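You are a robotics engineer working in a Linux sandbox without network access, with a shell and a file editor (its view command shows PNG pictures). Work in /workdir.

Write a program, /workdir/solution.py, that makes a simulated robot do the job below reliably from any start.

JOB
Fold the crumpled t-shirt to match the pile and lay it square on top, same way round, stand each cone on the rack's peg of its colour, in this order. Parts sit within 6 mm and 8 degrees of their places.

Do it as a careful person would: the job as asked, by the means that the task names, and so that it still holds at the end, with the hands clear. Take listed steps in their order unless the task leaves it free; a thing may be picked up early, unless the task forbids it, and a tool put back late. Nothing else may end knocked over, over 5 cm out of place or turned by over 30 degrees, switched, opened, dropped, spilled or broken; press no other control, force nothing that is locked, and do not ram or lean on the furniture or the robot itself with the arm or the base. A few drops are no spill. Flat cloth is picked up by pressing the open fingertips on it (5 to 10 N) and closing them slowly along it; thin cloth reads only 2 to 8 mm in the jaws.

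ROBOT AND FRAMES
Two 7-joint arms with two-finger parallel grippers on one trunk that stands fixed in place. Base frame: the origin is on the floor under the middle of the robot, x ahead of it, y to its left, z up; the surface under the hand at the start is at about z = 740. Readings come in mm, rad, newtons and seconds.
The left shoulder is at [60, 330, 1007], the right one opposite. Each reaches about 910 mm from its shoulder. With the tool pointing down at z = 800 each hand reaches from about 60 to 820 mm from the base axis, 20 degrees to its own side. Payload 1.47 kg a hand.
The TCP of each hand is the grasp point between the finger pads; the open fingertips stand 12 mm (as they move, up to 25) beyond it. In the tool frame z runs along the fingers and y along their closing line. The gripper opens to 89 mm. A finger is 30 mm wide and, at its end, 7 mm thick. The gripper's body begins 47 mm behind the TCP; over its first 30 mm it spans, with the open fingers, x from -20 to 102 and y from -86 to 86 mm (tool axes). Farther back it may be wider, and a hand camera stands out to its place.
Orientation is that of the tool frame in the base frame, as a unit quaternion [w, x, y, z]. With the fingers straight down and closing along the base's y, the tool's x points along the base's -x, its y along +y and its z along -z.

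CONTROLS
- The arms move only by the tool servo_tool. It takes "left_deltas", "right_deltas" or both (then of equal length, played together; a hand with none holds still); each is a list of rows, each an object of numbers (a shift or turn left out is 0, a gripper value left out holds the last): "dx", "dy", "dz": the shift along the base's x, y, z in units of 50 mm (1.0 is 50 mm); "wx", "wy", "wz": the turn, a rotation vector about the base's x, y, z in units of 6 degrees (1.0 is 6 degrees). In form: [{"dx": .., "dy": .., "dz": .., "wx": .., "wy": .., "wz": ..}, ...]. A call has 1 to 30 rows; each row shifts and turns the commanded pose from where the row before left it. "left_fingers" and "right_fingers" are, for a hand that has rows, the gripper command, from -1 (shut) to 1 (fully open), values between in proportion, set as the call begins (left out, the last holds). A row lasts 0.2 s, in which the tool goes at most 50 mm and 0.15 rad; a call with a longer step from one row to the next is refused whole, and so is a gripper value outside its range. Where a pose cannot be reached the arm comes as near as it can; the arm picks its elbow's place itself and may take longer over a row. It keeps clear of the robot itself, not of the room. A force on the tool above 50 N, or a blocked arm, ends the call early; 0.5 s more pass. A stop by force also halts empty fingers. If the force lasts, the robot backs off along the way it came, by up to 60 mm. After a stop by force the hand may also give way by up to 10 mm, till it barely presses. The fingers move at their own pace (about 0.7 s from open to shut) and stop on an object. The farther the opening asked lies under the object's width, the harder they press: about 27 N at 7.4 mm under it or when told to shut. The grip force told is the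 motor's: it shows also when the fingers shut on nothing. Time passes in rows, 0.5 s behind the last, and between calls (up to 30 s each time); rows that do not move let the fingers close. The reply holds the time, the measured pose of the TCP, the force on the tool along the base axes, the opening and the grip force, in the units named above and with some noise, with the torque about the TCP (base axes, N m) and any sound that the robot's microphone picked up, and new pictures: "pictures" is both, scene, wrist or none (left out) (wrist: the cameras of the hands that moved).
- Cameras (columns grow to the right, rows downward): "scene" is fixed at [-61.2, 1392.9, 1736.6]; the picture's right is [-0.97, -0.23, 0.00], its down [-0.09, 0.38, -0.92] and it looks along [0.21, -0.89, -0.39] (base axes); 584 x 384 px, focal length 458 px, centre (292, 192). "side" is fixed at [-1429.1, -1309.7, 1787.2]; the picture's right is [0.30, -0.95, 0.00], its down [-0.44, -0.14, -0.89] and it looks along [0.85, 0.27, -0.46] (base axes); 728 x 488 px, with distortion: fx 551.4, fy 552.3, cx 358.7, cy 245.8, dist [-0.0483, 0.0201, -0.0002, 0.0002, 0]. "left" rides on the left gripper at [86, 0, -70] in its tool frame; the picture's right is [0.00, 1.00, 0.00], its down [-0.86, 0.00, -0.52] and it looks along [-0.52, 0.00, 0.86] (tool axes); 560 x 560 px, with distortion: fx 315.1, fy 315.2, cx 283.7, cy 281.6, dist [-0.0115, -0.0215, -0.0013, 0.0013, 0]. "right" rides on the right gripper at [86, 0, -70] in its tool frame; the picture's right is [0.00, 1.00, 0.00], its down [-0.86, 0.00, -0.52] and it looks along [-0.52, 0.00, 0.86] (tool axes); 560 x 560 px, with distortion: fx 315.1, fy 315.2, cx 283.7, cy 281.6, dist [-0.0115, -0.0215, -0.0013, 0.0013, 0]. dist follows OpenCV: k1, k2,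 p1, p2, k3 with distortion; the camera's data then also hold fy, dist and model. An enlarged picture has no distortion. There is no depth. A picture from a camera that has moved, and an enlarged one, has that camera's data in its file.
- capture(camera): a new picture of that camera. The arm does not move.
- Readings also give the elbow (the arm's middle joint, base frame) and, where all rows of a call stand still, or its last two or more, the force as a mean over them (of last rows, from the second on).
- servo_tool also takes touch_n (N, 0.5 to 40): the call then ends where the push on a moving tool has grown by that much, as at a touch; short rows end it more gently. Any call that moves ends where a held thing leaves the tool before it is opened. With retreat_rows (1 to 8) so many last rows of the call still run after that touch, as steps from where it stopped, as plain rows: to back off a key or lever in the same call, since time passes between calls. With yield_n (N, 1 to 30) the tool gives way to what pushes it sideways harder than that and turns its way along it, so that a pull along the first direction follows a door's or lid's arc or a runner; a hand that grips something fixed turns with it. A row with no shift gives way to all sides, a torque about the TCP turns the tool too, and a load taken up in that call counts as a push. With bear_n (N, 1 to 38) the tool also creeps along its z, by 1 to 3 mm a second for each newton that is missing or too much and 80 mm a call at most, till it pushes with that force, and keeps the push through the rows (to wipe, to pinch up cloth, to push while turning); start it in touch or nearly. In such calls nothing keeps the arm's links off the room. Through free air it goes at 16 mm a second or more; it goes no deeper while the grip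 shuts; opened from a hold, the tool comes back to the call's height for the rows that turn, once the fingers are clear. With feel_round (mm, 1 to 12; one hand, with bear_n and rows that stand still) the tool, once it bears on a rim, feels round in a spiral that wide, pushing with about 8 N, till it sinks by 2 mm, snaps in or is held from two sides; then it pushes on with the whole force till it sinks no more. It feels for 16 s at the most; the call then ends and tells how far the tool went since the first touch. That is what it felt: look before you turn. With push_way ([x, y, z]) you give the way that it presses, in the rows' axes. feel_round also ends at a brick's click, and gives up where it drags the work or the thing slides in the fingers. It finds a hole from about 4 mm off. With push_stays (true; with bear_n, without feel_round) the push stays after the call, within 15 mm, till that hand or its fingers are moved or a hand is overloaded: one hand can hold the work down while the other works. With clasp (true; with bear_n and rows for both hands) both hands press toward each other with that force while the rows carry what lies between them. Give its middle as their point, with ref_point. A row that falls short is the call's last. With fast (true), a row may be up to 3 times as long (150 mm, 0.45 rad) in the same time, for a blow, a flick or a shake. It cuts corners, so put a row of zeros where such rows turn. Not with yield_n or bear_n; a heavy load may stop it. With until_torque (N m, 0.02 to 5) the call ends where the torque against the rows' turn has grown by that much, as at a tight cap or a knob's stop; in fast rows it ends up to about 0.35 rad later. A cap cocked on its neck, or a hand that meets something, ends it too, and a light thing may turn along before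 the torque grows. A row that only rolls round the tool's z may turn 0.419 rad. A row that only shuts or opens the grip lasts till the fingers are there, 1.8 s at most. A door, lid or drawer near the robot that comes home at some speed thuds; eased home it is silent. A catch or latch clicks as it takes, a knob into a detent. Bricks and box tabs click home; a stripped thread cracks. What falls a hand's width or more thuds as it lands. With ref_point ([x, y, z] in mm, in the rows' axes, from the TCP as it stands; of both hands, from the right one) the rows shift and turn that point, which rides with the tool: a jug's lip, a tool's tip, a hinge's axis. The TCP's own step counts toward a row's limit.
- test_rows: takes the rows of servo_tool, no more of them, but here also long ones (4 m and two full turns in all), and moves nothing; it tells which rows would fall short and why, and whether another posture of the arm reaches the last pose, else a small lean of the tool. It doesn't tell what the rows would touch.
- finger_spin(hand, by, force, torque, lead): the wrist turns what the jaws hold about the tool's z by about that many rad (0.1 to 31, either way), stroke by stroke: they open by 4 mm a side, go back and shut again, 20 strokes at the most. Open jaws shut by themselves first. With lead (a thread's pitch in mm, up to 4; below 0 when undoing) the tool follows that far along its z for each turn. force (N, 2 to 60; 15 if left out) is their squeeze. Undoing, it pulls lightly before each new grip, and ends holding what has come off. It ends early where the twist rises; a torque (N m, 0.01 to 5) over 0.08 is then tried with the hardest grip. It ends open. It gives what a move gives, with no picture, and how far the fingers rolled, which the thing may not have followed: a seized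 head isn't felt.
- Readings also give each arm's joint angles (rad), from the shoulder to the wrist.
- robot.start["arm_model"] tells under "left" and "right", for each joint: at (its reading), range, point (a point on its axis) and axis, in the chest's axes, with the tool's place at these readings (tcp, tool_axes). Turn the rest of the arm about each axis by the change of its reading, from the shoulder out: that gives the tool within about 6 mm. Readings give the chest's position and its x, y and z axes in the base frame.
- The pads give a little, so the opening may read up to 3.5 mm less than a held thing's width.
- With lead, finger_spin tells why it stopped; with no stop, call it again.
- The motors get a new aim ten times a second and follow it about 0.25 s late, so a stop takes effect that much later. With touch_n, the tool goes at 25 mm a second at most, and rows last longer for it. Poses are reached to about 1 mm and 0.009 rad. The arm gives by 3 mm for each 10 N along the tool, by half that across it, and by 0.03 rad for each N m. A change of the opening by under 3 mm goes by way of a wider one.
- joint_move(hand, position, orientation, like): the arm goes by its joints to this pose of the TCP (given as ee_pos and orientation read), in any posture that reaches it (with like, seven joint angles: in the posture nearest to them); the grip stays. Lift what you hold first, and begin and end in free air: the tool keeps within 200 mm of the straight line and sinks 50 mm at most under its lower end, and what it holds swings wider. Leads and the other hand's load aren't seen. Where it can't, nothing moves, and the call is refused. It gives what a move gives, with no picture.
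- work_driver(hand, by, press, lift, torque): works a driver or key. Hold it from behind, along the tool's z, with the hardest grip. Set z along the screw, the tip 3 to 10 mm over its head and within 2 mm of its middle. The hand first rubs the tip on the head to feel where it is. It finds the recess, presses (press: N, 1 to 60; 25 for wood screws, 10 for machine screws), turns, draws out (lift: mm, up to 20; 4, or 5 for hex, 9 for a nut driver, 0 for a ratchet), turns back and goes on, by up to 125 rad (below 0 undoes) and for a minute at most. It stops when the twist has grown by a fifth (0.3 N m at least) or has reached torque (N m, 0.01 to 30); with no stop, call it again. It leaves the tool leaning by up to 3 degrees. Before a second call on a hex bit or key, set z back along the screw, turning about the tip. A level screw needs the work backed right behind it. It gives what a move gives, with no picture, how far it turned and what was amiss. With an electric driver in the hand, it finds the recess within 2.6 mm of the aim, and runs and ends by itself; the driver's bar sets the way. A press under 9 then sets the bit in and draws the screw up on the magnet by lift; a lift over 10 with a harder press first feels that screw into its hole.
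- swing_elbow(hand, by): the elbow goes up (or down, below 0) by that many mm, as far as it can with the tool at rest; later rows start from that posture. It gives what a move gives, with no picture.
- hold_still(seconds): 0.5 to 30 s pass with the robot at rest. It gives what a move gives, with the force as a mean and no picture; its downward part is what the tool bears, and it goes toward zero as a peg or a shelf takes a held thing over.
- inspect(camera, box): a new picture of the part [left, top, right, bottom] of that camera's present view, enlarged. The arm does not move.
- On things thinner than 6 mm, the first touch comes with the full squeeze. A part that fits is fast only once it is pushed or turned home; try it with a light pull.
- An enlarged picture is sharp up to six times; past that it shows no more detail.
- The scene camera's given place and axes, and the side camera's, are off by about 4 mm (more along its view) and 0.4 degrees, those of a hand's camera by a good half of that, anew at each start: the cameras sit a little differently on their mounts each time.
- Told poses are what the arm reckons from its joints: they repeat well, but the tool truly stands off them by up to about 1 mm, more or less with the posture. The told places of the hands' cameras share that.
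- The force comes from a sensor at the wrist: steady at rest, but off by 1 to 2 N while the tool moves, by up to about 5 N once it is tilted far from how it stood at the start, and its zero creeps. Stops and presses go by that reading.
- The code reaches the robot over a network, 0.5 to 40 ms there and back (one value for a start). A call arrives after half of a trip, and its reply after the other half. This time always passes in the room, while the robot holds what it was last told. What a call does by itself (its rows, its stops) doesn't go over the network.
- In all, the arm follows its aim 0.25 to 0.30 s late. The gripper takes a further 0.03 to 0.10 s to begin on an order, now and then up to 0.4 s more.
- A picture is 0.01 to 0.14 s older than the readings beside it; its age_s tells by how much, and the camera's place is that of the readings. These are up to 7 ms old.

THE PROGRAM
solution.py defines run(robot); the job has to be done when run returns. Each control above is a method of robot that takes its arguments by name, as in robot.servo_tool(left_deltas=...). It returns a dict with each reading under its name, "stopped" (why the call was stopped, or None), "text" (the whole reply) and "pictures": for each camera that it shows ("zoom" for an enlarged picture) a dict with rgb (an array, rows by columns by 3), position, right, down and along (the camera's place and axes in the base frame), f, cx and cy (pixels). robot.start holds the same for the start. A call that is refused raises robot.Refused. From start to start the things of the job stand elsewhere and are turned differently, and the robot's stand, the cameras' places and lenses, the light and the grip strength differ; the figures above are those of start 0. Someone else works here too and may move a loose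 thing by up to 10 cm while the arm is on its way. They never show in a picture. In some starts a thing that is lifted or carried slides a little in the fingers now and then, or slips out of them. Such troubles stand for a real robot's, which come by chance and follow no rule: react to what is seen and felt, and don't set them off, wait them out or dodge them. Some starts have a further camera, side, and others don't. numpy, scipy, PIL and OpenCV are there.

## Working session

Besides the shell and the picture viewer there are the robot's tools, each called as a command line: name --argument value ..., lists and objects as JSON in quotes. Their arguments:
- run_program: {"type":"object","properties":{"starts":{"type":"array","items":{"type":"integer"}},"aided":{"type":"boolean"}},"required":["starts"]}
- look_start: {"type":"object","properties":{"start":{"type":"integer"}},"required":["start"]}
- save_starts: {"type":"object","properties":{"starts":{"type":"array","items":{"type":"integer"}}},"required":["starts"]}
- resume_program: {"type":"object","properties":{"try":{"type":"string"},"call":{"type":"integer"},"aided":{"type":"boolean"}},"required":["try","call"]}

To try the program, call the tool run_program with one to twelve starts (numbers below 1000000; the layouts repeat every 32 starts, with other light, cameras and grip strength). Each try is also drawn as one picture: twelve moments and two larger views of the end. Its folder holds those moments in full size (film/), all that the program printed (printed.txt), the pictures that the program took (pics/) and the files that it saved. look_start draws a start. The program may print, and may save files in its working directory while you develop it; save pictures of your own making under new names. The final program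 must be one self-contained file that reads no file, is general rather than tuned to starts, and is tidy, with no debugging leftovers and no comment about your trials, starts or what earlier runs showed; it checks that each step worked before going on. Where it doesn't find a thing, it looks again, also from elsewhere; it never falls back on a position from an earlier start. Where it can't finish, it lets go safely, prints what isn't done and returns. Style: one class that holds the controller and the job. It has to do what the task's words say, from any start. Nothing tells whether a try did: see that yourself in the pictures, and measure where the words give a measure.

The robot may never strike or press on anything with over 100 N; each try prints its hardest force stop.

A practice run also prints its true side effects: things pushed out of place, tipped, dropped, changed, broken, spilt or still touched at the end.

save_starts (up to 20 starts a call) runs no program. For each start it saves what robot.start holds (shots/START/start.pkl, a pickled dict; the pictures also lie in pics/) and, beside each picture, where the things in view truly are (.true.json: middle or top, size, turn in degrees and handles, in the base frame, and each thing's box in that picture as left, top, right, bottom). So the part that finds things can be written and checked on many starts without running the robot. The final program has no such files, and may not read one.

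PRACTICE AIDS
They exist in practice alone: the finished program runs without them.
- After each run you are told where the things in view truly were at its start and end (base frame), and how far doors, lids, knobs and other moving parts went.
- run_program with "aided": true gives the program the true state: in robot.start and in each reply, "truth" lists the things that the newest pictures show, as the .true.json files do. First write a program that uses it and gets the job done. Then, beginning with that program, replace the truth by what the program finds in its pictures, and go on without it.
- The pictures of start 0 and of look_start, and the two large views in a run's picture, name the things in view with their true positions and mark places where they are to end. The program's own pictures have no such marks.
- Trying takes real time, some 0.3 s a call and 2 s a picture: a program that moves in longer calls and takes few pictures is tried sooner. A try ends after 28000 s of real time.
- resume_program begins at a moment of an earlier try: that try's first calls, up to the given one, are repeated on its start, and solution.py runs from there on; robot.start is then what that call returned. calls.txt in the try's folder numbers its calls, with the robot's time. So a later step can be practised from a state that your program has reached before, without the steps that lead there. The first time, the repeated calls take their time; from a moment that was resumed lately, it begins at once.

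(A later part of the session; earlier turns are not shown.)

View /workdir/dev/m_scene0.jpg

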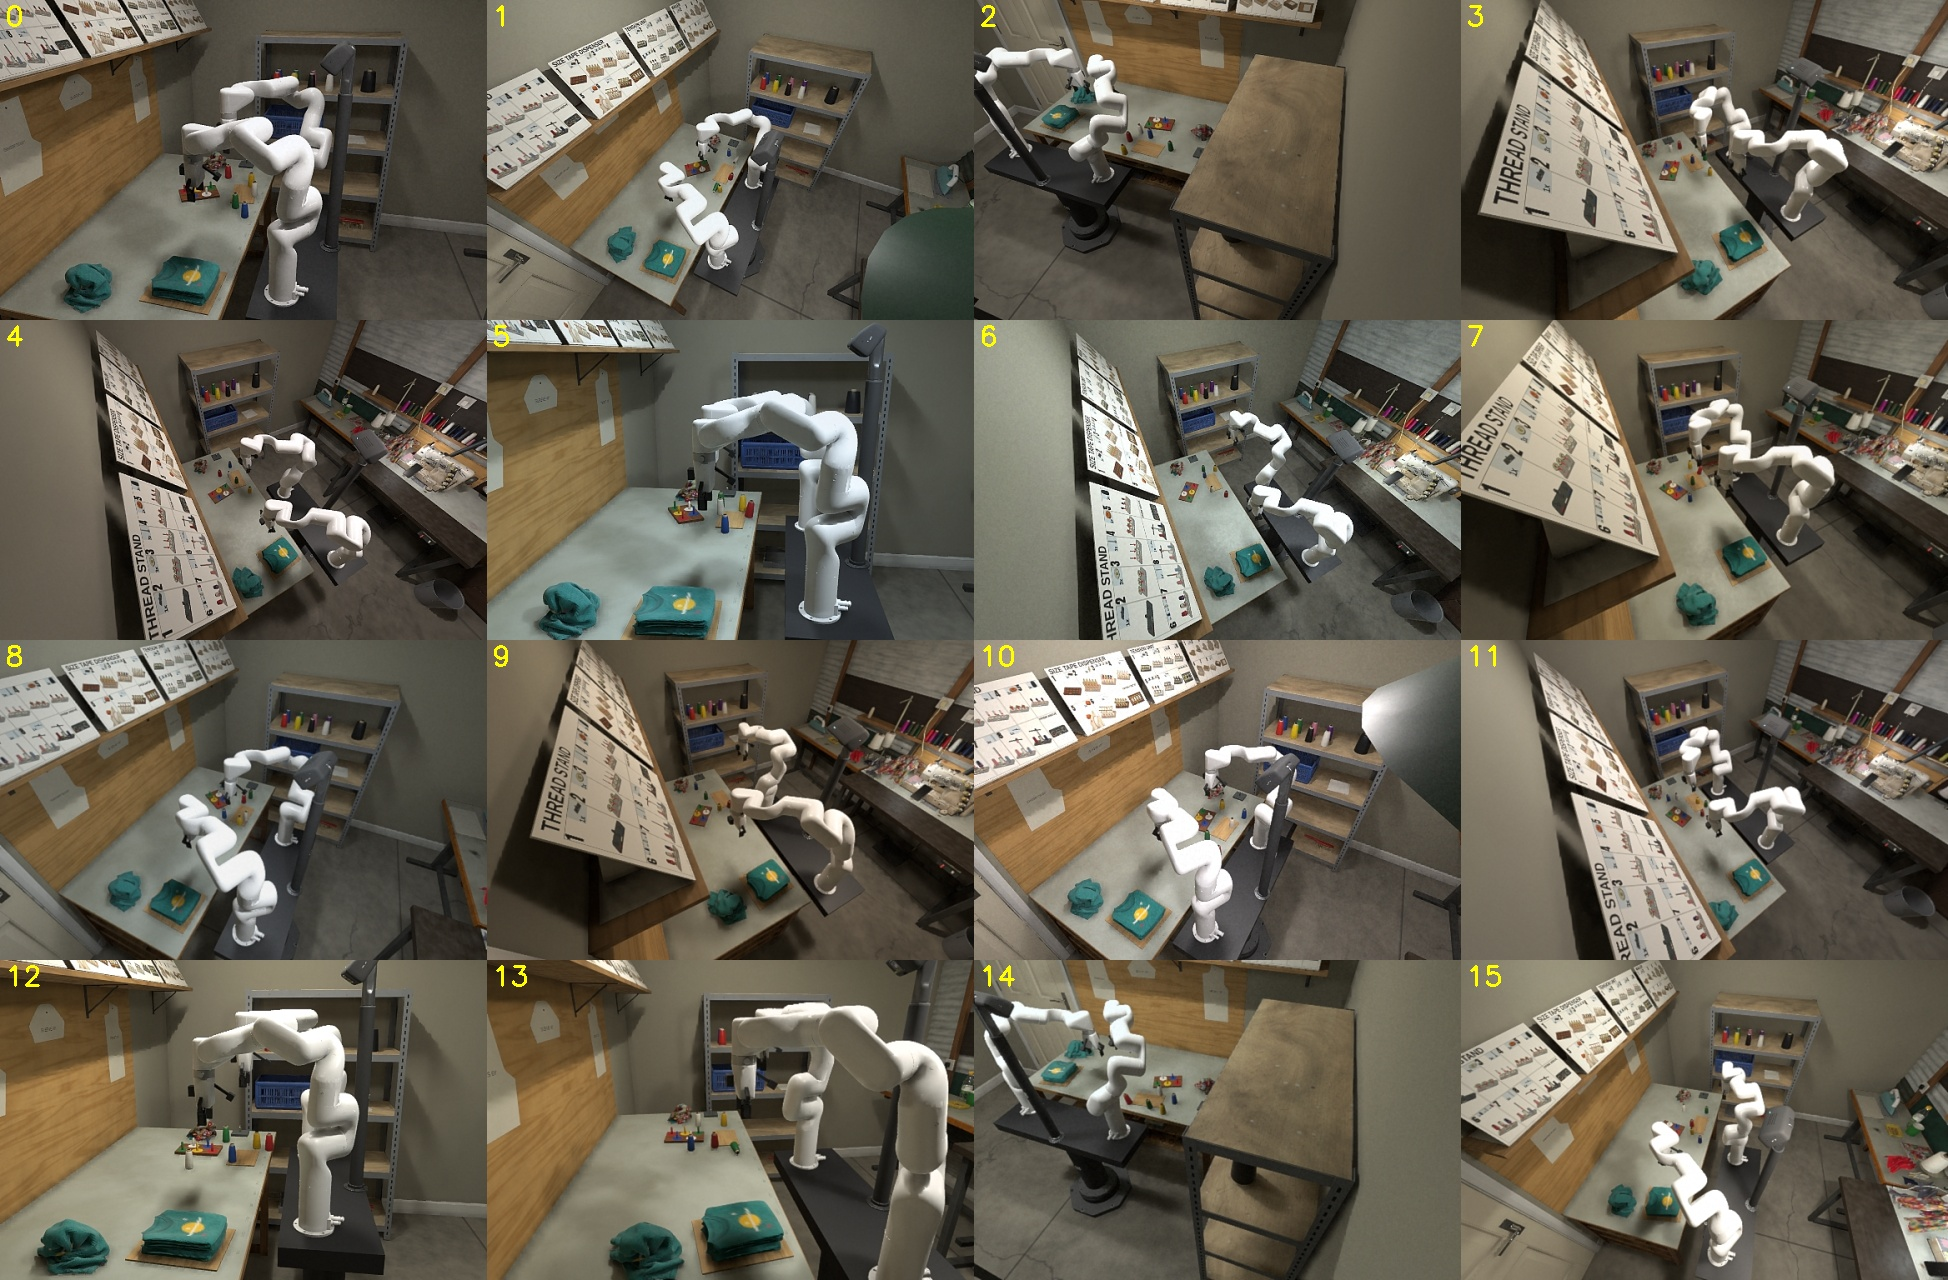

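View /workdir/dev/m_right0.jpg

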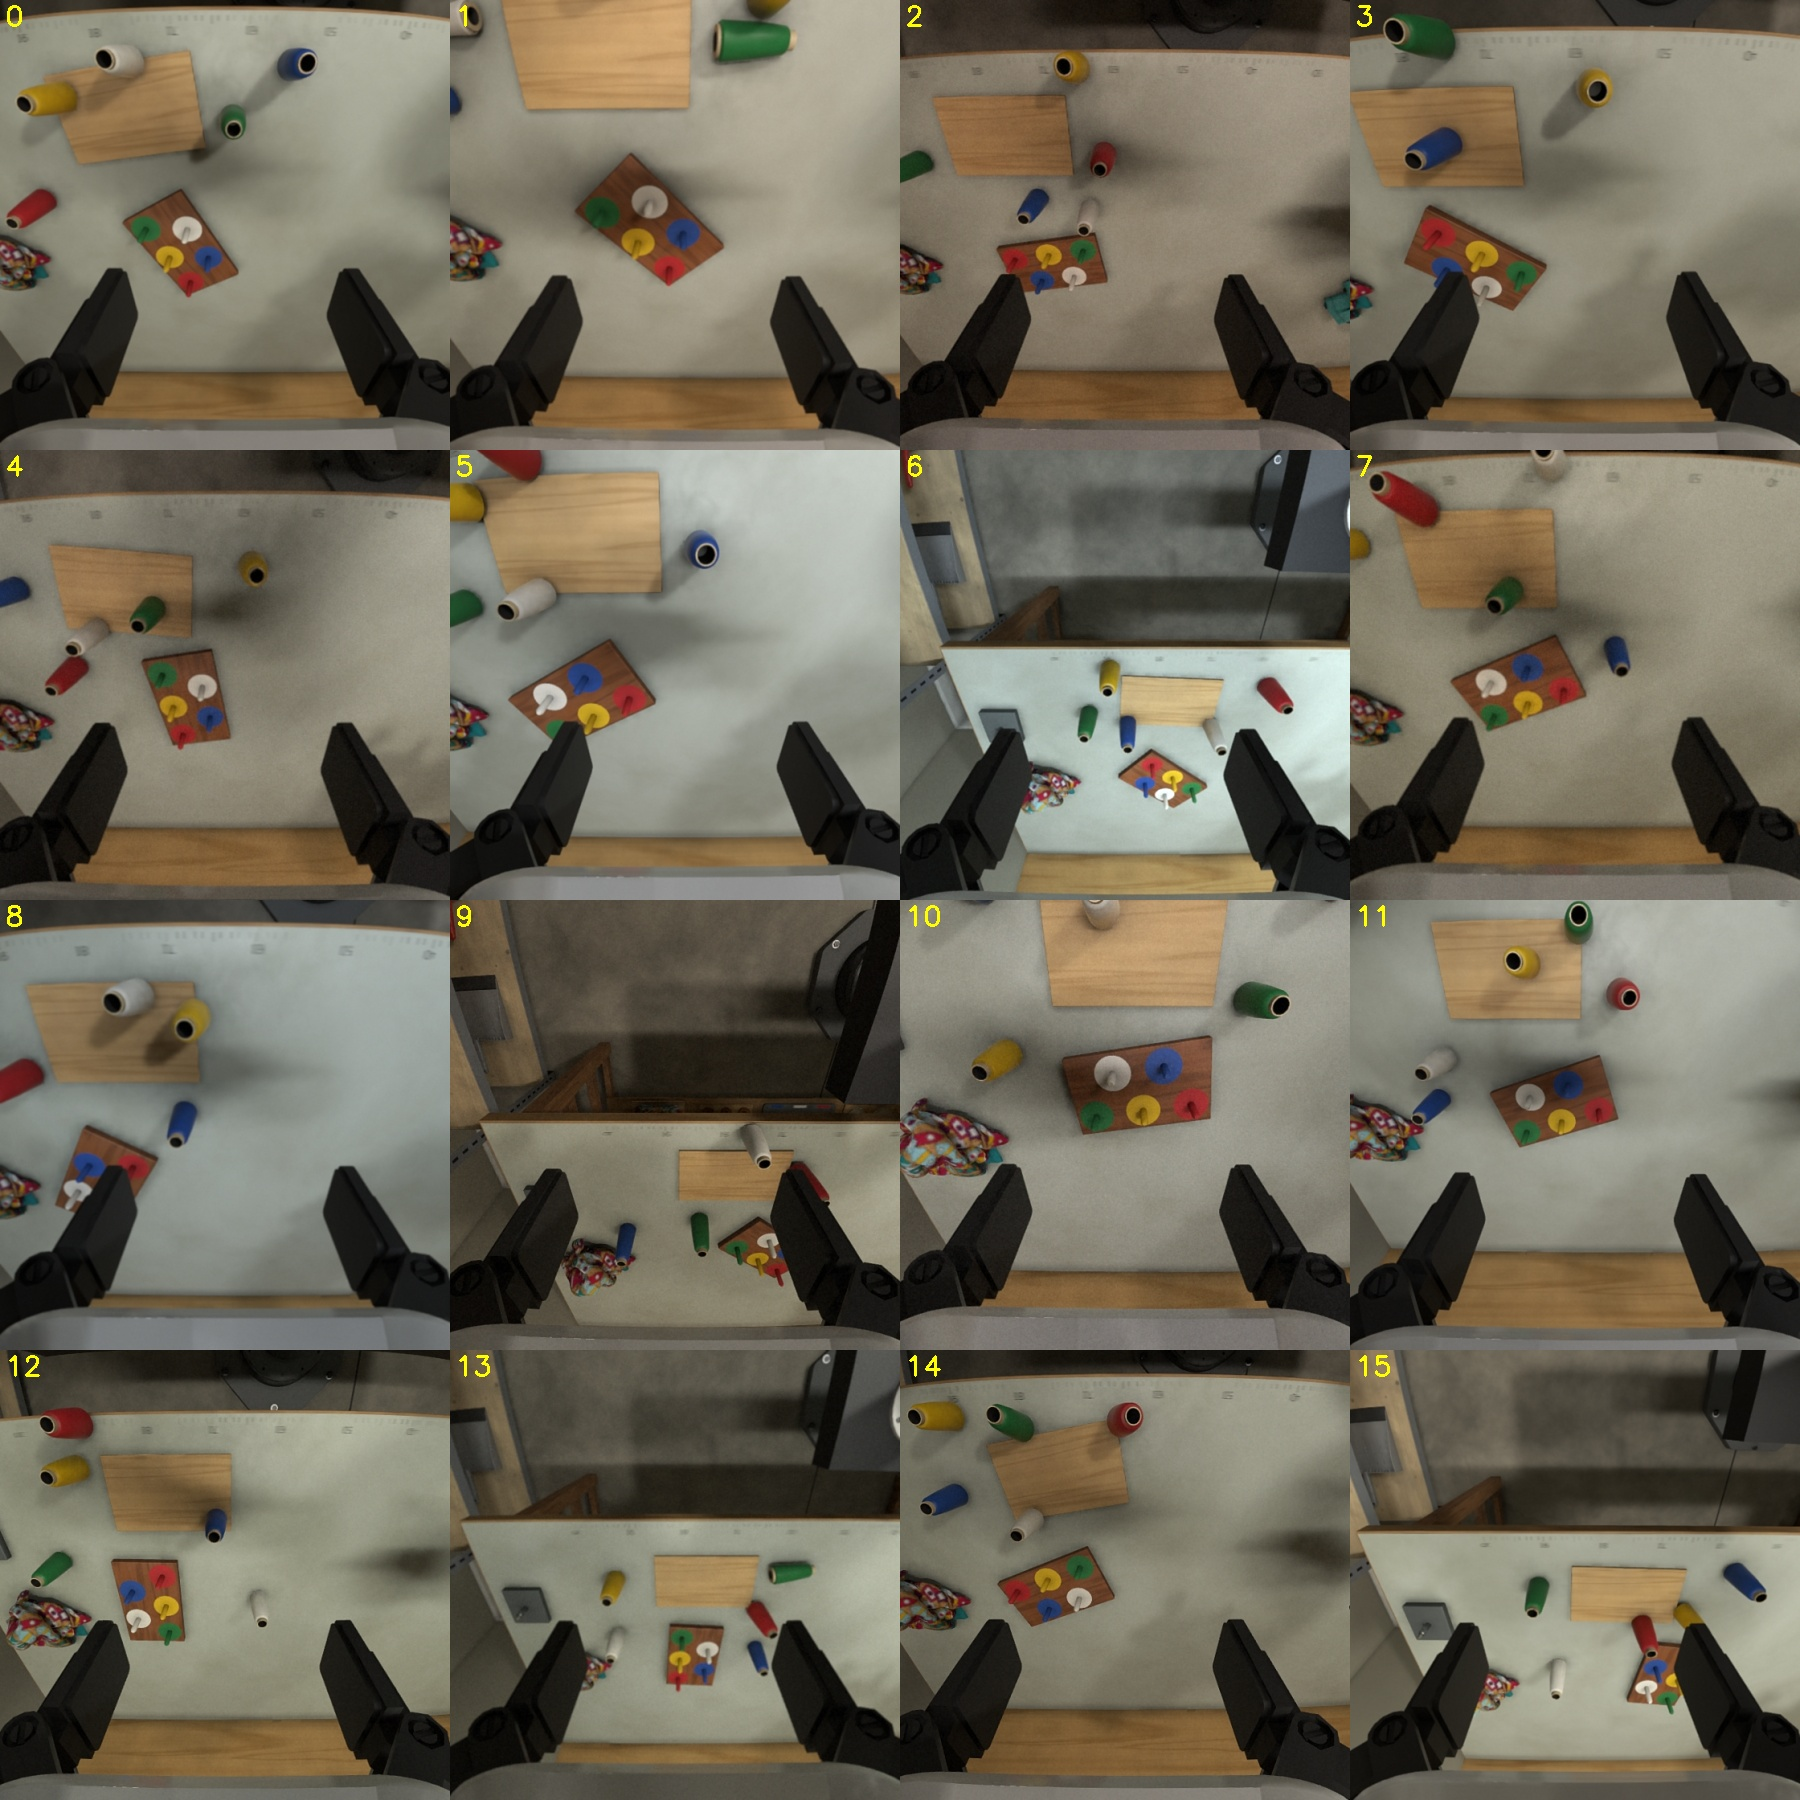

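View /workdir/dev/m_left0.jpg

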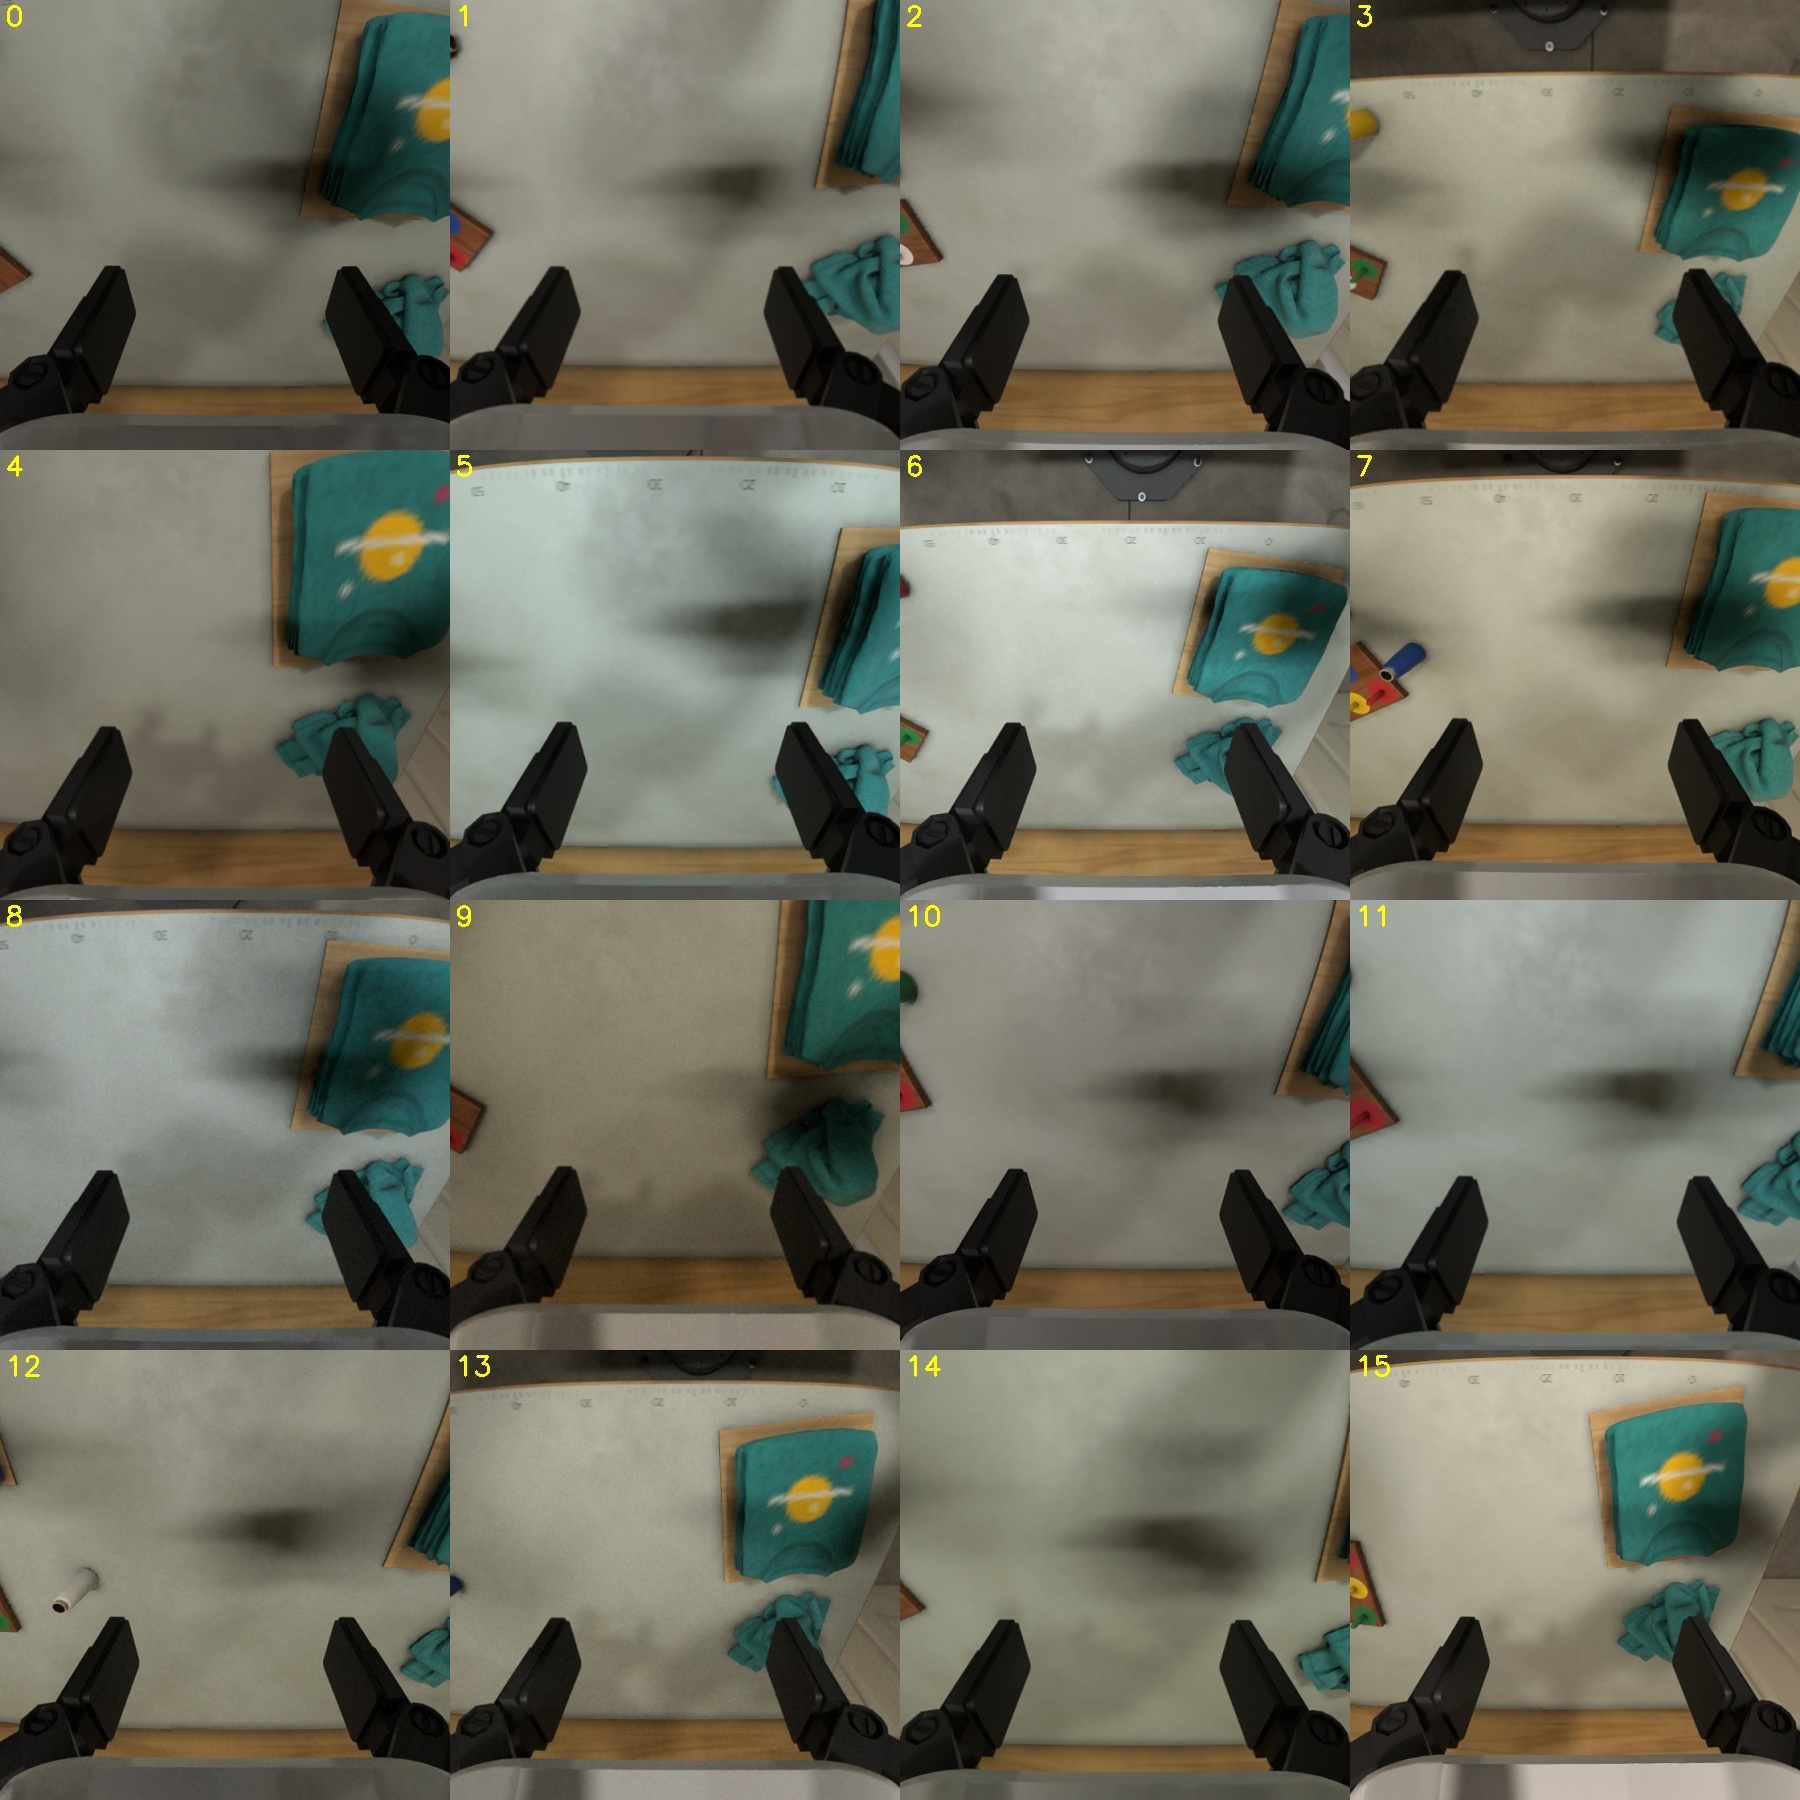

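```bash
cd /workdir; python3 - <<'E'
import json,glob,numpy as np,pickle
for s in range(32):
    th={}
    for f in glob.glob(f'shots/{s}/pics/*.true.json'):
        for t in json.load(open(f))['things']:
            th[t['name']]=t
    t=th['teal t-shirt']; c=np.array(t['centre'])
    oc=np.array(t['own_corners'])-c; n=np.array(t['neck'])-c
    d=pickle.load(open(f'shots/{s}/start.pkl','rb'))
    print(s,c[:2],'ang %.0f'%np.degrees(np.arctan2(n[1],n[0])), [ '%.0f/%.0f'%(np.hypot(*o[:2]),(np.degrees(np.arctan2(o[1],o[0])-np.arctan2(n[1],n[0])))%360) for o in oc], np.round(d['left_ee_pos']), np.round(d['right_ee_pos']), np.round(d['pictures']['left']['f']), d['pictures']['left']['rgb'].shape[:2], d['chest position'])
E
cat > solution.py <<'E'
import numpy as np, time
def run(robot):
    print([k for k in dir(robot) if not k.startswith('_')])
    s=robot.start
    print(s.get('truth'))
    t0=time.time()
    r=robot.servo_tool(left_deltas=[{"dx":0.0,"dy":0.5,"dz":0.2}]*9, pictures="wrist")
    print(r['text']); print(r.keys())
    r=robot.inspect(camera="left",box=[140,0,420,280])
    print(r['text']); print({k:v for k,v in r['pictures']['zoom'].items() if k!='rgb'}, r['pictures']['zoom']['rgb'].shape)
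    r=robot.servo_tool(left_deltas=[{"dx":0.6,"dy":0.2,"dz":-0.2}]*9, pictures="wrist")
    print(r['text'])
    r=robot.inspect(camera="left",box=[140,60,420,340])
    print(r.get('truth'))
    r=robot.test_rows(left_deltas=[{"dx":2,"dy":0,"dz":0}]*3)
    print(r)
    print(time.time()-t0)
E
```

```text
0 [755. 465.] ang -25 ['79/198', '8/165', '110/311', '94/140'] [ 438.  149. 1015.] [ 403. -227. 1067.] 315.0 (560, 560) [0.2, -0.0, 1007.1]
1 [686. 506.] ang -27 ['80/199', '8/167', '111/312', '94/141'] [ 436.  155. 1035.] [ 431. -236. 1019.] 315.0 (560, 560) [-0.1, 0.0, 1007.0]
2 [720. 318.] ang -30 ['80/198', '8/160', '110/311', '95/140'] [ 462.   21. 1041.] [ 367. -281. 1095.] 315.0 (560, 560) [-0.0, -0.0, 1006.9]
3 [767. 377.] ang 3 ['79/198', '8/170', '110/311', '94/140'] [ 381.   90. 1074.] [ 429. -249. 1012.] 315.0 (560, 560) [0.0, 0.0, 1007.0]
4 [712. 161.] ang -27 ['80/199', '7/173', '111/312', '94/141'] [ 460.  -53. 1021.] [ 369. -523. 1074.] 315.0 (560, 560) [-0.1, 0.1, 1006.8]
5 [800. 443.] ang -38 ['79/198', '8/167', '110/312', '95/141'] [ 445.  126. 1007.] [ 490. -249. 1009.] 315.0 (560, 560) [0.0, -0.1, 1007.0]
6 [745. 177.] ang -23 ['79/198', '8/163', '111/311', '94/140'] [ 388.  -54. 1084.] [ 186. -710. 1107.] 315.0 (560, 560) [0.0, -0.2, 1006.9]
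7 [737. 425.] ang -30 ['79/199', '8/170', '110/312', '94/141'] [ 388.   53. 1070.] [ 406. -292. 1052.] 315.0 (560, 560) [-0.0, -0.1, 1007.0]
8 [753. 407.] ang -11 ['80/199', '8/167', '111/312', '94/140'] [ 445.  126. 1038.] [ 430. -282. 1011.] 315.0 (560, 560) [-0.1, -0.1, 1007.0]
9 [648. 185.] ang -16 ['79/200', '8/173', '110/312', '94/141'] [ 457.  -72. 1048.] [  68. -730. 1037.] 315.0 (560, 560) [0.0, 0.0, 1007.0]
10 [696. 523.] ang 3 ['79/198', '8/170', '110/311', '94/140'] [ 449.  109. 1024.] [ 427. -331. 1028.] 315.0 (560, 560) [0.0, -0.1, 1007.0]
11 [663. 536.] ang 8 ['80/199', '8/165', '110/312', '95/141'] [ 442.  136. 1019.] [ 404. -225. 1100.] 315.0 (560, 560) [0.1, 0.0, 1006.7]
12 [725. 581.] ang 1 ['79/199', '7/171', '110/311', '94/141'] [ 447.  120. 1025.] [ 348. -180. 1106.] 315.0 (560, 560) [0.1, -0.1, 1007.1]
13 [691. 151.] ang -8 ['80/200', '7/172', '110/312', '94/142'] [ 384.  -75. 1087.] [ 186. -710. 1112.] 315.0 (560, 560) [-0.2, -0.0, 1006.9]
14 [713. 476.] ang -32 ['79/198', '8/162', '111/312', '95/140'] [460.  46. 982.] [ 392. -248. 1113.] 315.0 (560, 560) [-0.0, 0.1, 1007.1]
15 [749. 195.] ang -8 ['79/198', '8/165', '110/311', '95/140'] [ 463.   -7. 1099.] [ 232. -692. 1064.] 315.0 (560, 560) [-0.1, -0.1, 1006.9]
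16 [749. 454.] ang -22 ['79/198', '8/162', '110/311', '94/140'] [ 380.   98. 1078.] [ 428. -337. 1046.] 315.0 (560, 560) [-0.1, 0.0, 1007.0]
17 [790. 410.] ang -35 ['79/198', '8/164', '110/311', '95/141'] [ 459.   61. 1024.] [ 464. -317. 1052.] 315.0 (560, 560) [-0.0, 0.1, 1007.0]
18 [755. 484.] ang -37 ['79/198', '8/166', '110/312', '95/141'] [ 459.  218. 1007.] [ 417. -200. 1092.] 315.0 (560, 560) [0.2, -0.2, 1007.0]
19 [640. 377.] ang -27 ['80/199', '8/167', '111/312', '94/141'] [ 458.   68. 1030.] [ 359. -292. 1106.] 315.0 (560, 560) [-0.1, 0.0, 1006.8]
20 [793. 303.] ang 3 ['79/198', '8/170', '110/312', '94/140'] [ 389.  -43. 1051.] [ 214. -700. 1021.] 315.0 (560, 560) [0.2, 0.0, 1006.8]
21 [689. 522.] ang -24 ['79/199', '8/164', '110/312', '94/141'] [ 412.  210. 1052.] [ 436. -156. 1058.] 315.0 (560, 560) [0.1, -0.1, 1006.8]
22 [745. 364.] ang -21 ['79/198', '9/165', '110/312', '95/141'] [ 462.   23. 1109.] [ 377. -268. 1091.] 315.0 (560, 560) [0.1, -0.0, 1006.9]
23 [772. 370.] ang -25 ['79/198', '8/165', '110/311', '94/140'] [ 371.  124. 1111.] [ 400. -234. 1038.] 315.0 (560, 560) [-0.1, -0.1, 1006.9]
24 [825. 309.] ang -36 ['80/199', '8/166', '111/312', '94/141'] [461.  40. 982.] [ 242. -687. 1018.] 315.0 (560, 560) [0.2, 0.2, 1007.0]
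25 [759. 377.] ang -19 ['80/198', '8/169', '110/311', '94/141'] [ 382.   85. 1065.] [ 276. -667. 1063.] 315.0 (560, 560) [-0.1, -0.1, 1007.0]
26 [760. 421.] ang -36 ['80/199', '8/166', '111/312', '94/140'] [ 383.   82. 1101.] [ 400. -232. 1107.] 315.0 (560, 560) [-0.1, 0.3, 1007.1]
27 [735. 583.] ang 3 ['79/199', '8/170', '110/312', '94/141'] [ 375.  114. 1075.] [ 416. -202. 1083.] 315.0 (560, 560) [0.0, 0.1, 1007.0]
28 [706. 592.] ang -1 ['79/198', '7/165', '111/312', '94/140'] [ 378.  102. 1089.] [ 428. -177. 1031.] 315.0 (560, 560) [0.0, -0.0, 1006.9]
29 [794. 260.] ang -15 ['79/198', '8/171', '111/311', '94/141'] [ 463.   12. 1020.] [ 211. -701. 1031.] 315.0 (560, 560) [-0.0, 0.1, 1007.0]
30 [646. 654.] ang -17 ['79/198', '7/164', '110/312', '95/140'] [ 377.  268. 1077.] [ 371. -127. 1081.] 315.0 (560, 560) [0.1, 0.1, 1007.1]
31 [707. 526.] ang -24 ['79/199', '8/164', '111/312', '94/141'] [ 459.   60. 1016.] [ 425. -287. 1036.] 315.0 (560, 560) [0.1, 0.0, 1006.9]
```

run_program --starts '[0]' --aided true

```text
start 0: the program ran to its end; ended at 6 s after 5 calls; force stops 0; side effects: none; picture: runs/004_start0/film.png
truly, at the start (base frame, mm): teal t-shirt middle [755.0, 465.0, 772.0], its own corners (two of the hem, then the upper outer ends) [[677.0, 475.0, 741.0], [749.0, 470.0, 741.0], [786.0, 359.0, 741.0], [715.0, 550.0, 741.0]], the middle of its top edge [834.0, 428.0, 745.0], 21% lying open; peg rack middle [604.0, -311.0, 768.0], turned -151.0 degrees; batch thread cone middle [505.0, -545.0, 782.0], turned -40.0 degrees; batch thread cone middle [346.0, -458.0, 788.0], turned 17.0 degrees; batch thread cone middle [376.0, -222.0, 782.0], turned 9.0 degrees; batch thread cone middle [310.0, -146.0, 782.0], turned -31.0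 degrees; batch thread cone middle [306.0, -356.0, 788.0], turned -132.0 degrees; folded teal t-shirt middle [410.0, 373.0, 798.0], turned -91.0 degrees; folded teal t-shirt middle [414.0, 366.0, 777.0], turned -90.0 degrees; folded teal t-shirt middle [415.0, 374.0, 756.0], turned -93.0 degrees; t-shirt board middle [414.0, 372.0, 743.0], turned -92.0 degrees; thread board middle [368.0, -372.0, 743.0], turned -83.0 degrees
truly, at the end (base frame, mm): teal t-shirt middle [755.0, 465.0, 772.0], its own corners (two of the hem, then the upper outer ends) [[677.0, 475.0, 741.0], [749.0, 470.0, 741.0], [786.0, 359.0, 741.0], [715.0, 550.0, 741.0]], the middle of its top edge [834.0, 428.0, 745.0], 21% lying open; peg rack middle [604.0, -311.0, 768.0], turned -151.0 degrees; batch thread cone middle [505.0, -545.0, 782.0], turned -40.0 degrees; batch thread cone middle [346.0, -458.0, 788.0], turned 17.0 degrees; batch thread cone middle [376.0, -222.0, 782.0], turned 9.0 degrees; batch thread cone middle [310.0, -146.0, 782.0], turned -31.0 degrees; batch thread cone middle [306.0, -356.0, 788.0], turned -132.0 degrees; thread board middle [368.0, -372.0, 743.0], turned -83.0 degrees; folded teal t-shirt middle [410.0, 373.0, 798.0], turned -91.0 degrees; folded teal t-shirt middle [414.0, 366.0, 777.0], turned -90.0 degrees; folded teal t-shirt middle [415.0, 374.0, 756.0], turned -93.0 degrees; t-shirt board middle [414.0, 372.0, 743.0], turned -92.0 degrees
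 'centre': [414.0, 372.0, 743.0], 'size': [220.0, 260.0, 6.0], 'yaw': -92.0, 'tilt': 0, 'foot_top_z': [740.0, 746.0]}]
{'stopped': None, 'text': 'left hand would fall short: row 1, 2, 3 (row 1: joint 7 at its end (1 is at the shoulder); short by 95.0 mm and 0.0 rad; no clear posture reaches the last pose from here)', 'left hand would fall short': 'row 1, 2, 3 (row 1: joint 7 at its end (1 is at the shoulder); short by 95.0 mm and 0.0 rad; no clear posture reaches the last pose from here)', 'truth': [{'name': 'teal t-shirt', 'centre': [755.0, 465.0, 772.0], 'corners': [[665.0, 533.0, 744.0], [781.0, 340.0, 748.0], [845.0, 404.0, 742.0], [703.0, 575.0, 743.0]], 'top_z': 851.0, 'own_corners': [[677.0, 475.0, 741.0], [749.0, 470.0, 741.0], [786.0, 359.0, 741.0], [715.0, 550.0, 741.0]], 'lies_open': 0.21, 'neck': [834.0, 428.0, 745.0]}, {'name': 'peg rack', 'centre': [604.0, -311.0, 768.0], 'size': [205.0, 125.0, 56.0], 'yaw': -151.0, 'tilt': 0, 'foot_top_z': [740.0, 796.0]}, {'name': 'batch thread cone', 'centre': [505.0, -545.0, 782.0], 'size': [42.0, 42.0, 85.0], 'yaw': -40.0, 'tilt': 0, 'foot_top_z': [740.0, 825.0]}, {'name': 'batch thread cone', 'centre': [346.0, -458.0, 788.0], 'size': [41.0, 41.0, 85.0], 'yaw': 17.0, 'tilt': 0, 'foot_top_z': [746.0, 831.0]}, {'name': 'batch thread cone', 'centre': [376.0, -222.0, 782.0], 'size': [39.0, 39.0, 85.0], 'yaw': 9.0, 'tilt': 0, 'foot_top_z': [740.0, 825.0]}, {'name': 'batch thread cone', 'centre': [310.0, -146.0, 782.0], 'size': [38.0, 38.0, 85.0], 'yaw': -31.0, 'tilt': 0, 'foot_top_z': [740.0, 825.0]}, {'name': 'batch thread cone', 'centre': [306.0, -356.0, 788.0], 'size': [36.0, 36.0, 85.0], 'yaw': -132.0, 'tilt': 0, 'foot_top_z': [746.0, 831.0]}, {'name': 'thread board', 'centre': [368.0, -372.0, 743.0], 'size': [205.0, 125.0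, 6.0], 'yaw': -83.0, 'tilt': 0, 'foot_top_z': [740.0, 746.0]}, {'name': 'folded teal t-shirt', 'centre': [410.0, 373.0, 798.0], 'size': [189.0, 229.0, 21.0], 'yaw': -91.0, 'tilt': 0, 'foot_top_z': [787.0, 808.0]}, {'name': 'folded teal t-shirt', 'centre': [414.0, 366.0, 777.0], 'size': [189.0, 229.0, 21.0], 'yaw': -90.0, 'tilt': 0, 'foot_top_z': [764.0, 789.0]}, {'name': 'folded teal t-shirt', 'centre': [415.0, 374.0, 756.0], 'size': [189.0, 229.0, 21.0], 'yaw': -93.0, 'tilt': 0, 'foot_top_z': [746.0, 767.0]}, {'name': 't-shirt board', 'centre': [414.0, 372.0, 743.0], 'size': [220.0, 260.0, 6.0], 'yaw': -92.0, 'tilt': 0, 'foot_top_z': [740.0, 746.0]}], 'pictures': {}}
10.02426028251648
```

```bash
ls -R /workdir/runs | head -60
```

```text
/workdir/runs:
002_start1
004_start0

/workdir/runs/002_start1:
pics

/workdir/runs/002_start1/pics:
000_left.json
000_left.png
000_right.json
000_right.png
000_scene.json
000_scene.png
000_side.json
000_side.png

/workdir/runs/004_start0:
calls.txt
film
film.png
pics
printed.txt
solution.py

/workdir/runs/004_start0/film:
00_0s.png
01_0s.png
02_0s.png
03_6s.png
04_6s.png
05_6s.png
06_6s.png
07_6s.png
08_6s.png
09_6s.png
10_6s.png
11_6s.png

/workdir/runs/004_start0/pics:
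000_left.json
000_left.png
000_right.json
000_right.png
000_scene.json
000_scene.png
000_side.json
000_side.png
001_left.json
001_left.png
002_zoom.json
002_zoom.png
003_left.json
003_left.png
005_zoom.json
005_zoom.png
```

```bash
cd /workdir/runs/004_start0; cut -c1-400 printed.txt; cat calls.txt | cut -c1-200; cat pics/002_zoom.json; python3 -c "
import cv2,numpy as np
a=[cv2.resize(cv2.imread('pics/'+n+'.png'),(700,700)) for n in ['001_left','002_zoom','003_left','005_zoom']]
print(cv2.imread('pics/002_zoom.png').shape)
cv2.imwrite('/workdir/dev/v.jpg',np.vstack([np.hstack(a[:2]),np.hstack(a[2:])]))"
```

```text
['Refused', 'start']
[{'name': 'teal t-shirt', 'centre': [755.0, 465.0, 772.0], 'corners': [[665.0, 533.0, 744.0], [781.0, 340.0, 748.0], [845.0, 404.0, 742.0], [703.0, 575.0, 743.0]], 'top_z': 851.0, 'own_corners': [[677.0, 475.0, 741.0], [749.0, 470.0, 741.0], [786.0, 359.0, 741.0], [715.0, 550.0, 741.0]], 'lies_open': 0.21, 'neck': [834.0, 428.0, 745.0]}, {'name': 'peg rack', 'centre': [604.0, -311.0, 768.0], 'size
time: 2.4
left_ee_pos: [437.9, 373.2, 1104.7]
left_orientation: [0.001, 0.0, 1.0, -0.001]
left_ft_force: [0.0, -0.6, 0.2]
left_moment: [0.05, -0.01, 0.0]
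left_gripper_width: 88.8
left_gripper_force: 0.1
left_joint angles: [0.583, -0.394, -0.55, 1.969, -0.201, 1.513, -3.063]
left_elbow: [15.9, 391.9, 1295.1]
right_ee_pos: [403.3, -226.9, 1066.8]
right_orientation: [0.001, -0.001, 1.0, 0.0]
right_ft_force: [0.2, -0.5, -0.6]
right_moment: [0.05, 0.03, 0.0]
right_gripper_width: 88.8
right_gripper_force: 0.0
right_joint angles: [1.346, -0.641, -0.768, 2.131, -0.429, 1.508, -2.428]
right_elbow: [62.8, -479.0, 1265.1]
left joints allow a turn about the tool's z of: [0.0, -6.283]
chest position: [0.2, -0.2, 1007.1]
chest axes: [[1.0, 0.0, 0.0], [0.0, 1.0, 0.0003], [0.0, -0.0003, 1.0]]
dict_keys(['stopped', 'text', 'time', 'left_ee_pos', 'left_orientation', 'left_ft_force', 'left_moment', 'left_gripper_width', 'left_gripper_force', 'left_joint angles', 'left_elbow', 'right_ee_pos', 'right_orientation', 'right_ft_force', 'right_moment', 'right_gripper_width', 'right_gripper_force', 'right_joint angles', 'right_elbow', "left joints allow a turn about the tool's z of", 'chest posit
1.93 times; it has an f, cx and cy of its own
{'position': array([ 351.8,  373.3, 1173.7]), 'right': array([ 9.e-04,  1.e+00, -3.e-03]), 'down': array([0.8548, 0.0009, 0.519 ]), 'along': array([ 0.519 , -0.0029, -0.8548]), 'f': 608.0, 'cx': 288.7, 'cy': 562.8, 'age_s': 0.038} (560, 560, 3)
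time: 5.5
left_ee_pos: [707.7, 466.3, 1013.8]
left_orientation: [0.001, 0.0, 1.0, 0.0]
left_ft_force: [0.0, 0.1, -0.1]
left_moment: [-0.01, 0.01, 0.0]
left_gripper_width: 88.8
left_gripper_force: 0.2
left_joint angles: [2.543, -1.023, -1.908, 0.71, -0.969, 1.782, -3.06]
left_elbow: [301.9, 435.0, 1145.1]
right_ee_pos: [403.4, -226.6, 1067.0]
right_orientation: [0.001, 0.0, 1.0, 0.0]
right_ft_force: [-0.1, -0.2, -0.5]
right_moment: [0.03, -0.01, -0.01]
right_gripper_width: 88.8
right_gripper_force: 0.1
right_joint angles: [1.346, -0.639, -0.768, 2.131, -0.429, 1.508, -2.428]
right_elbow: [62.8, -479.0, 1265.1]
left joints allow a turn about the tool's z of: [0.0, -6.283]
chest position: [0.2, -0.0, 1007.1]
chest axes: [[1.0, 0.0, 0.0], [0.0, 1.0, 0.0], [0.0, 0.0, 1.0]]
[{'name': 'teal t-shirt', 'centre': [755.0, 465.0, 772.0], 'corners': [[665.0, 533.0, 744.0], [781.0, 340.0, 748.0], [845.0, 404.0, 742.0], [703.0, 575.0, 743.0]], 'top_z': 851.0, 'own_corners': [[677.0, 475.0, 741.0], [749.0, 470.0, 741.0], [786.0, 359.0, 741.0], [715.0, 550.0, 741.0]], 'lies_open': 0.21, 'neck': [834.0, 428.0, 745.0]}, {'name': 'peg rack', 'centre': [604.0, -311.0, 768.0], 'size
{'stopped': None, 'text': 'left hand would fall short: row 1, 2, 3 (row 1: joint 7 at its end (1 is at the shoulder); short by 95.0 mm and 0.0 rad; no clear posture reaches the last pose from here)', 'left hand would fall short': 'row 1, 2, 3 (row 1: joint 7 at its end (1 is at the shoulder); short by 95.0 mm and 0.0 rad; no clear posture reaches the last pose from here)', 'truth': [{'name': 'teal
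10.02426028251648
1 2.4 s servo_tool
2 2.4 s inspect
3 5.5 s servo_tool
4 5.5 s inspect
5 5.5 s test_rows
{"position": [351.8, 373.3, 1173.7], "right": [0.0009, 1.0, -0.003], "down": [0.8548, 0.0009, 0.519], "along": [0.519, -0.0029, -0.8548], "f": 608.0, "cx": 288.7, "cy": 562.8, "age_s": 0.038}(560, 560, 3)
```

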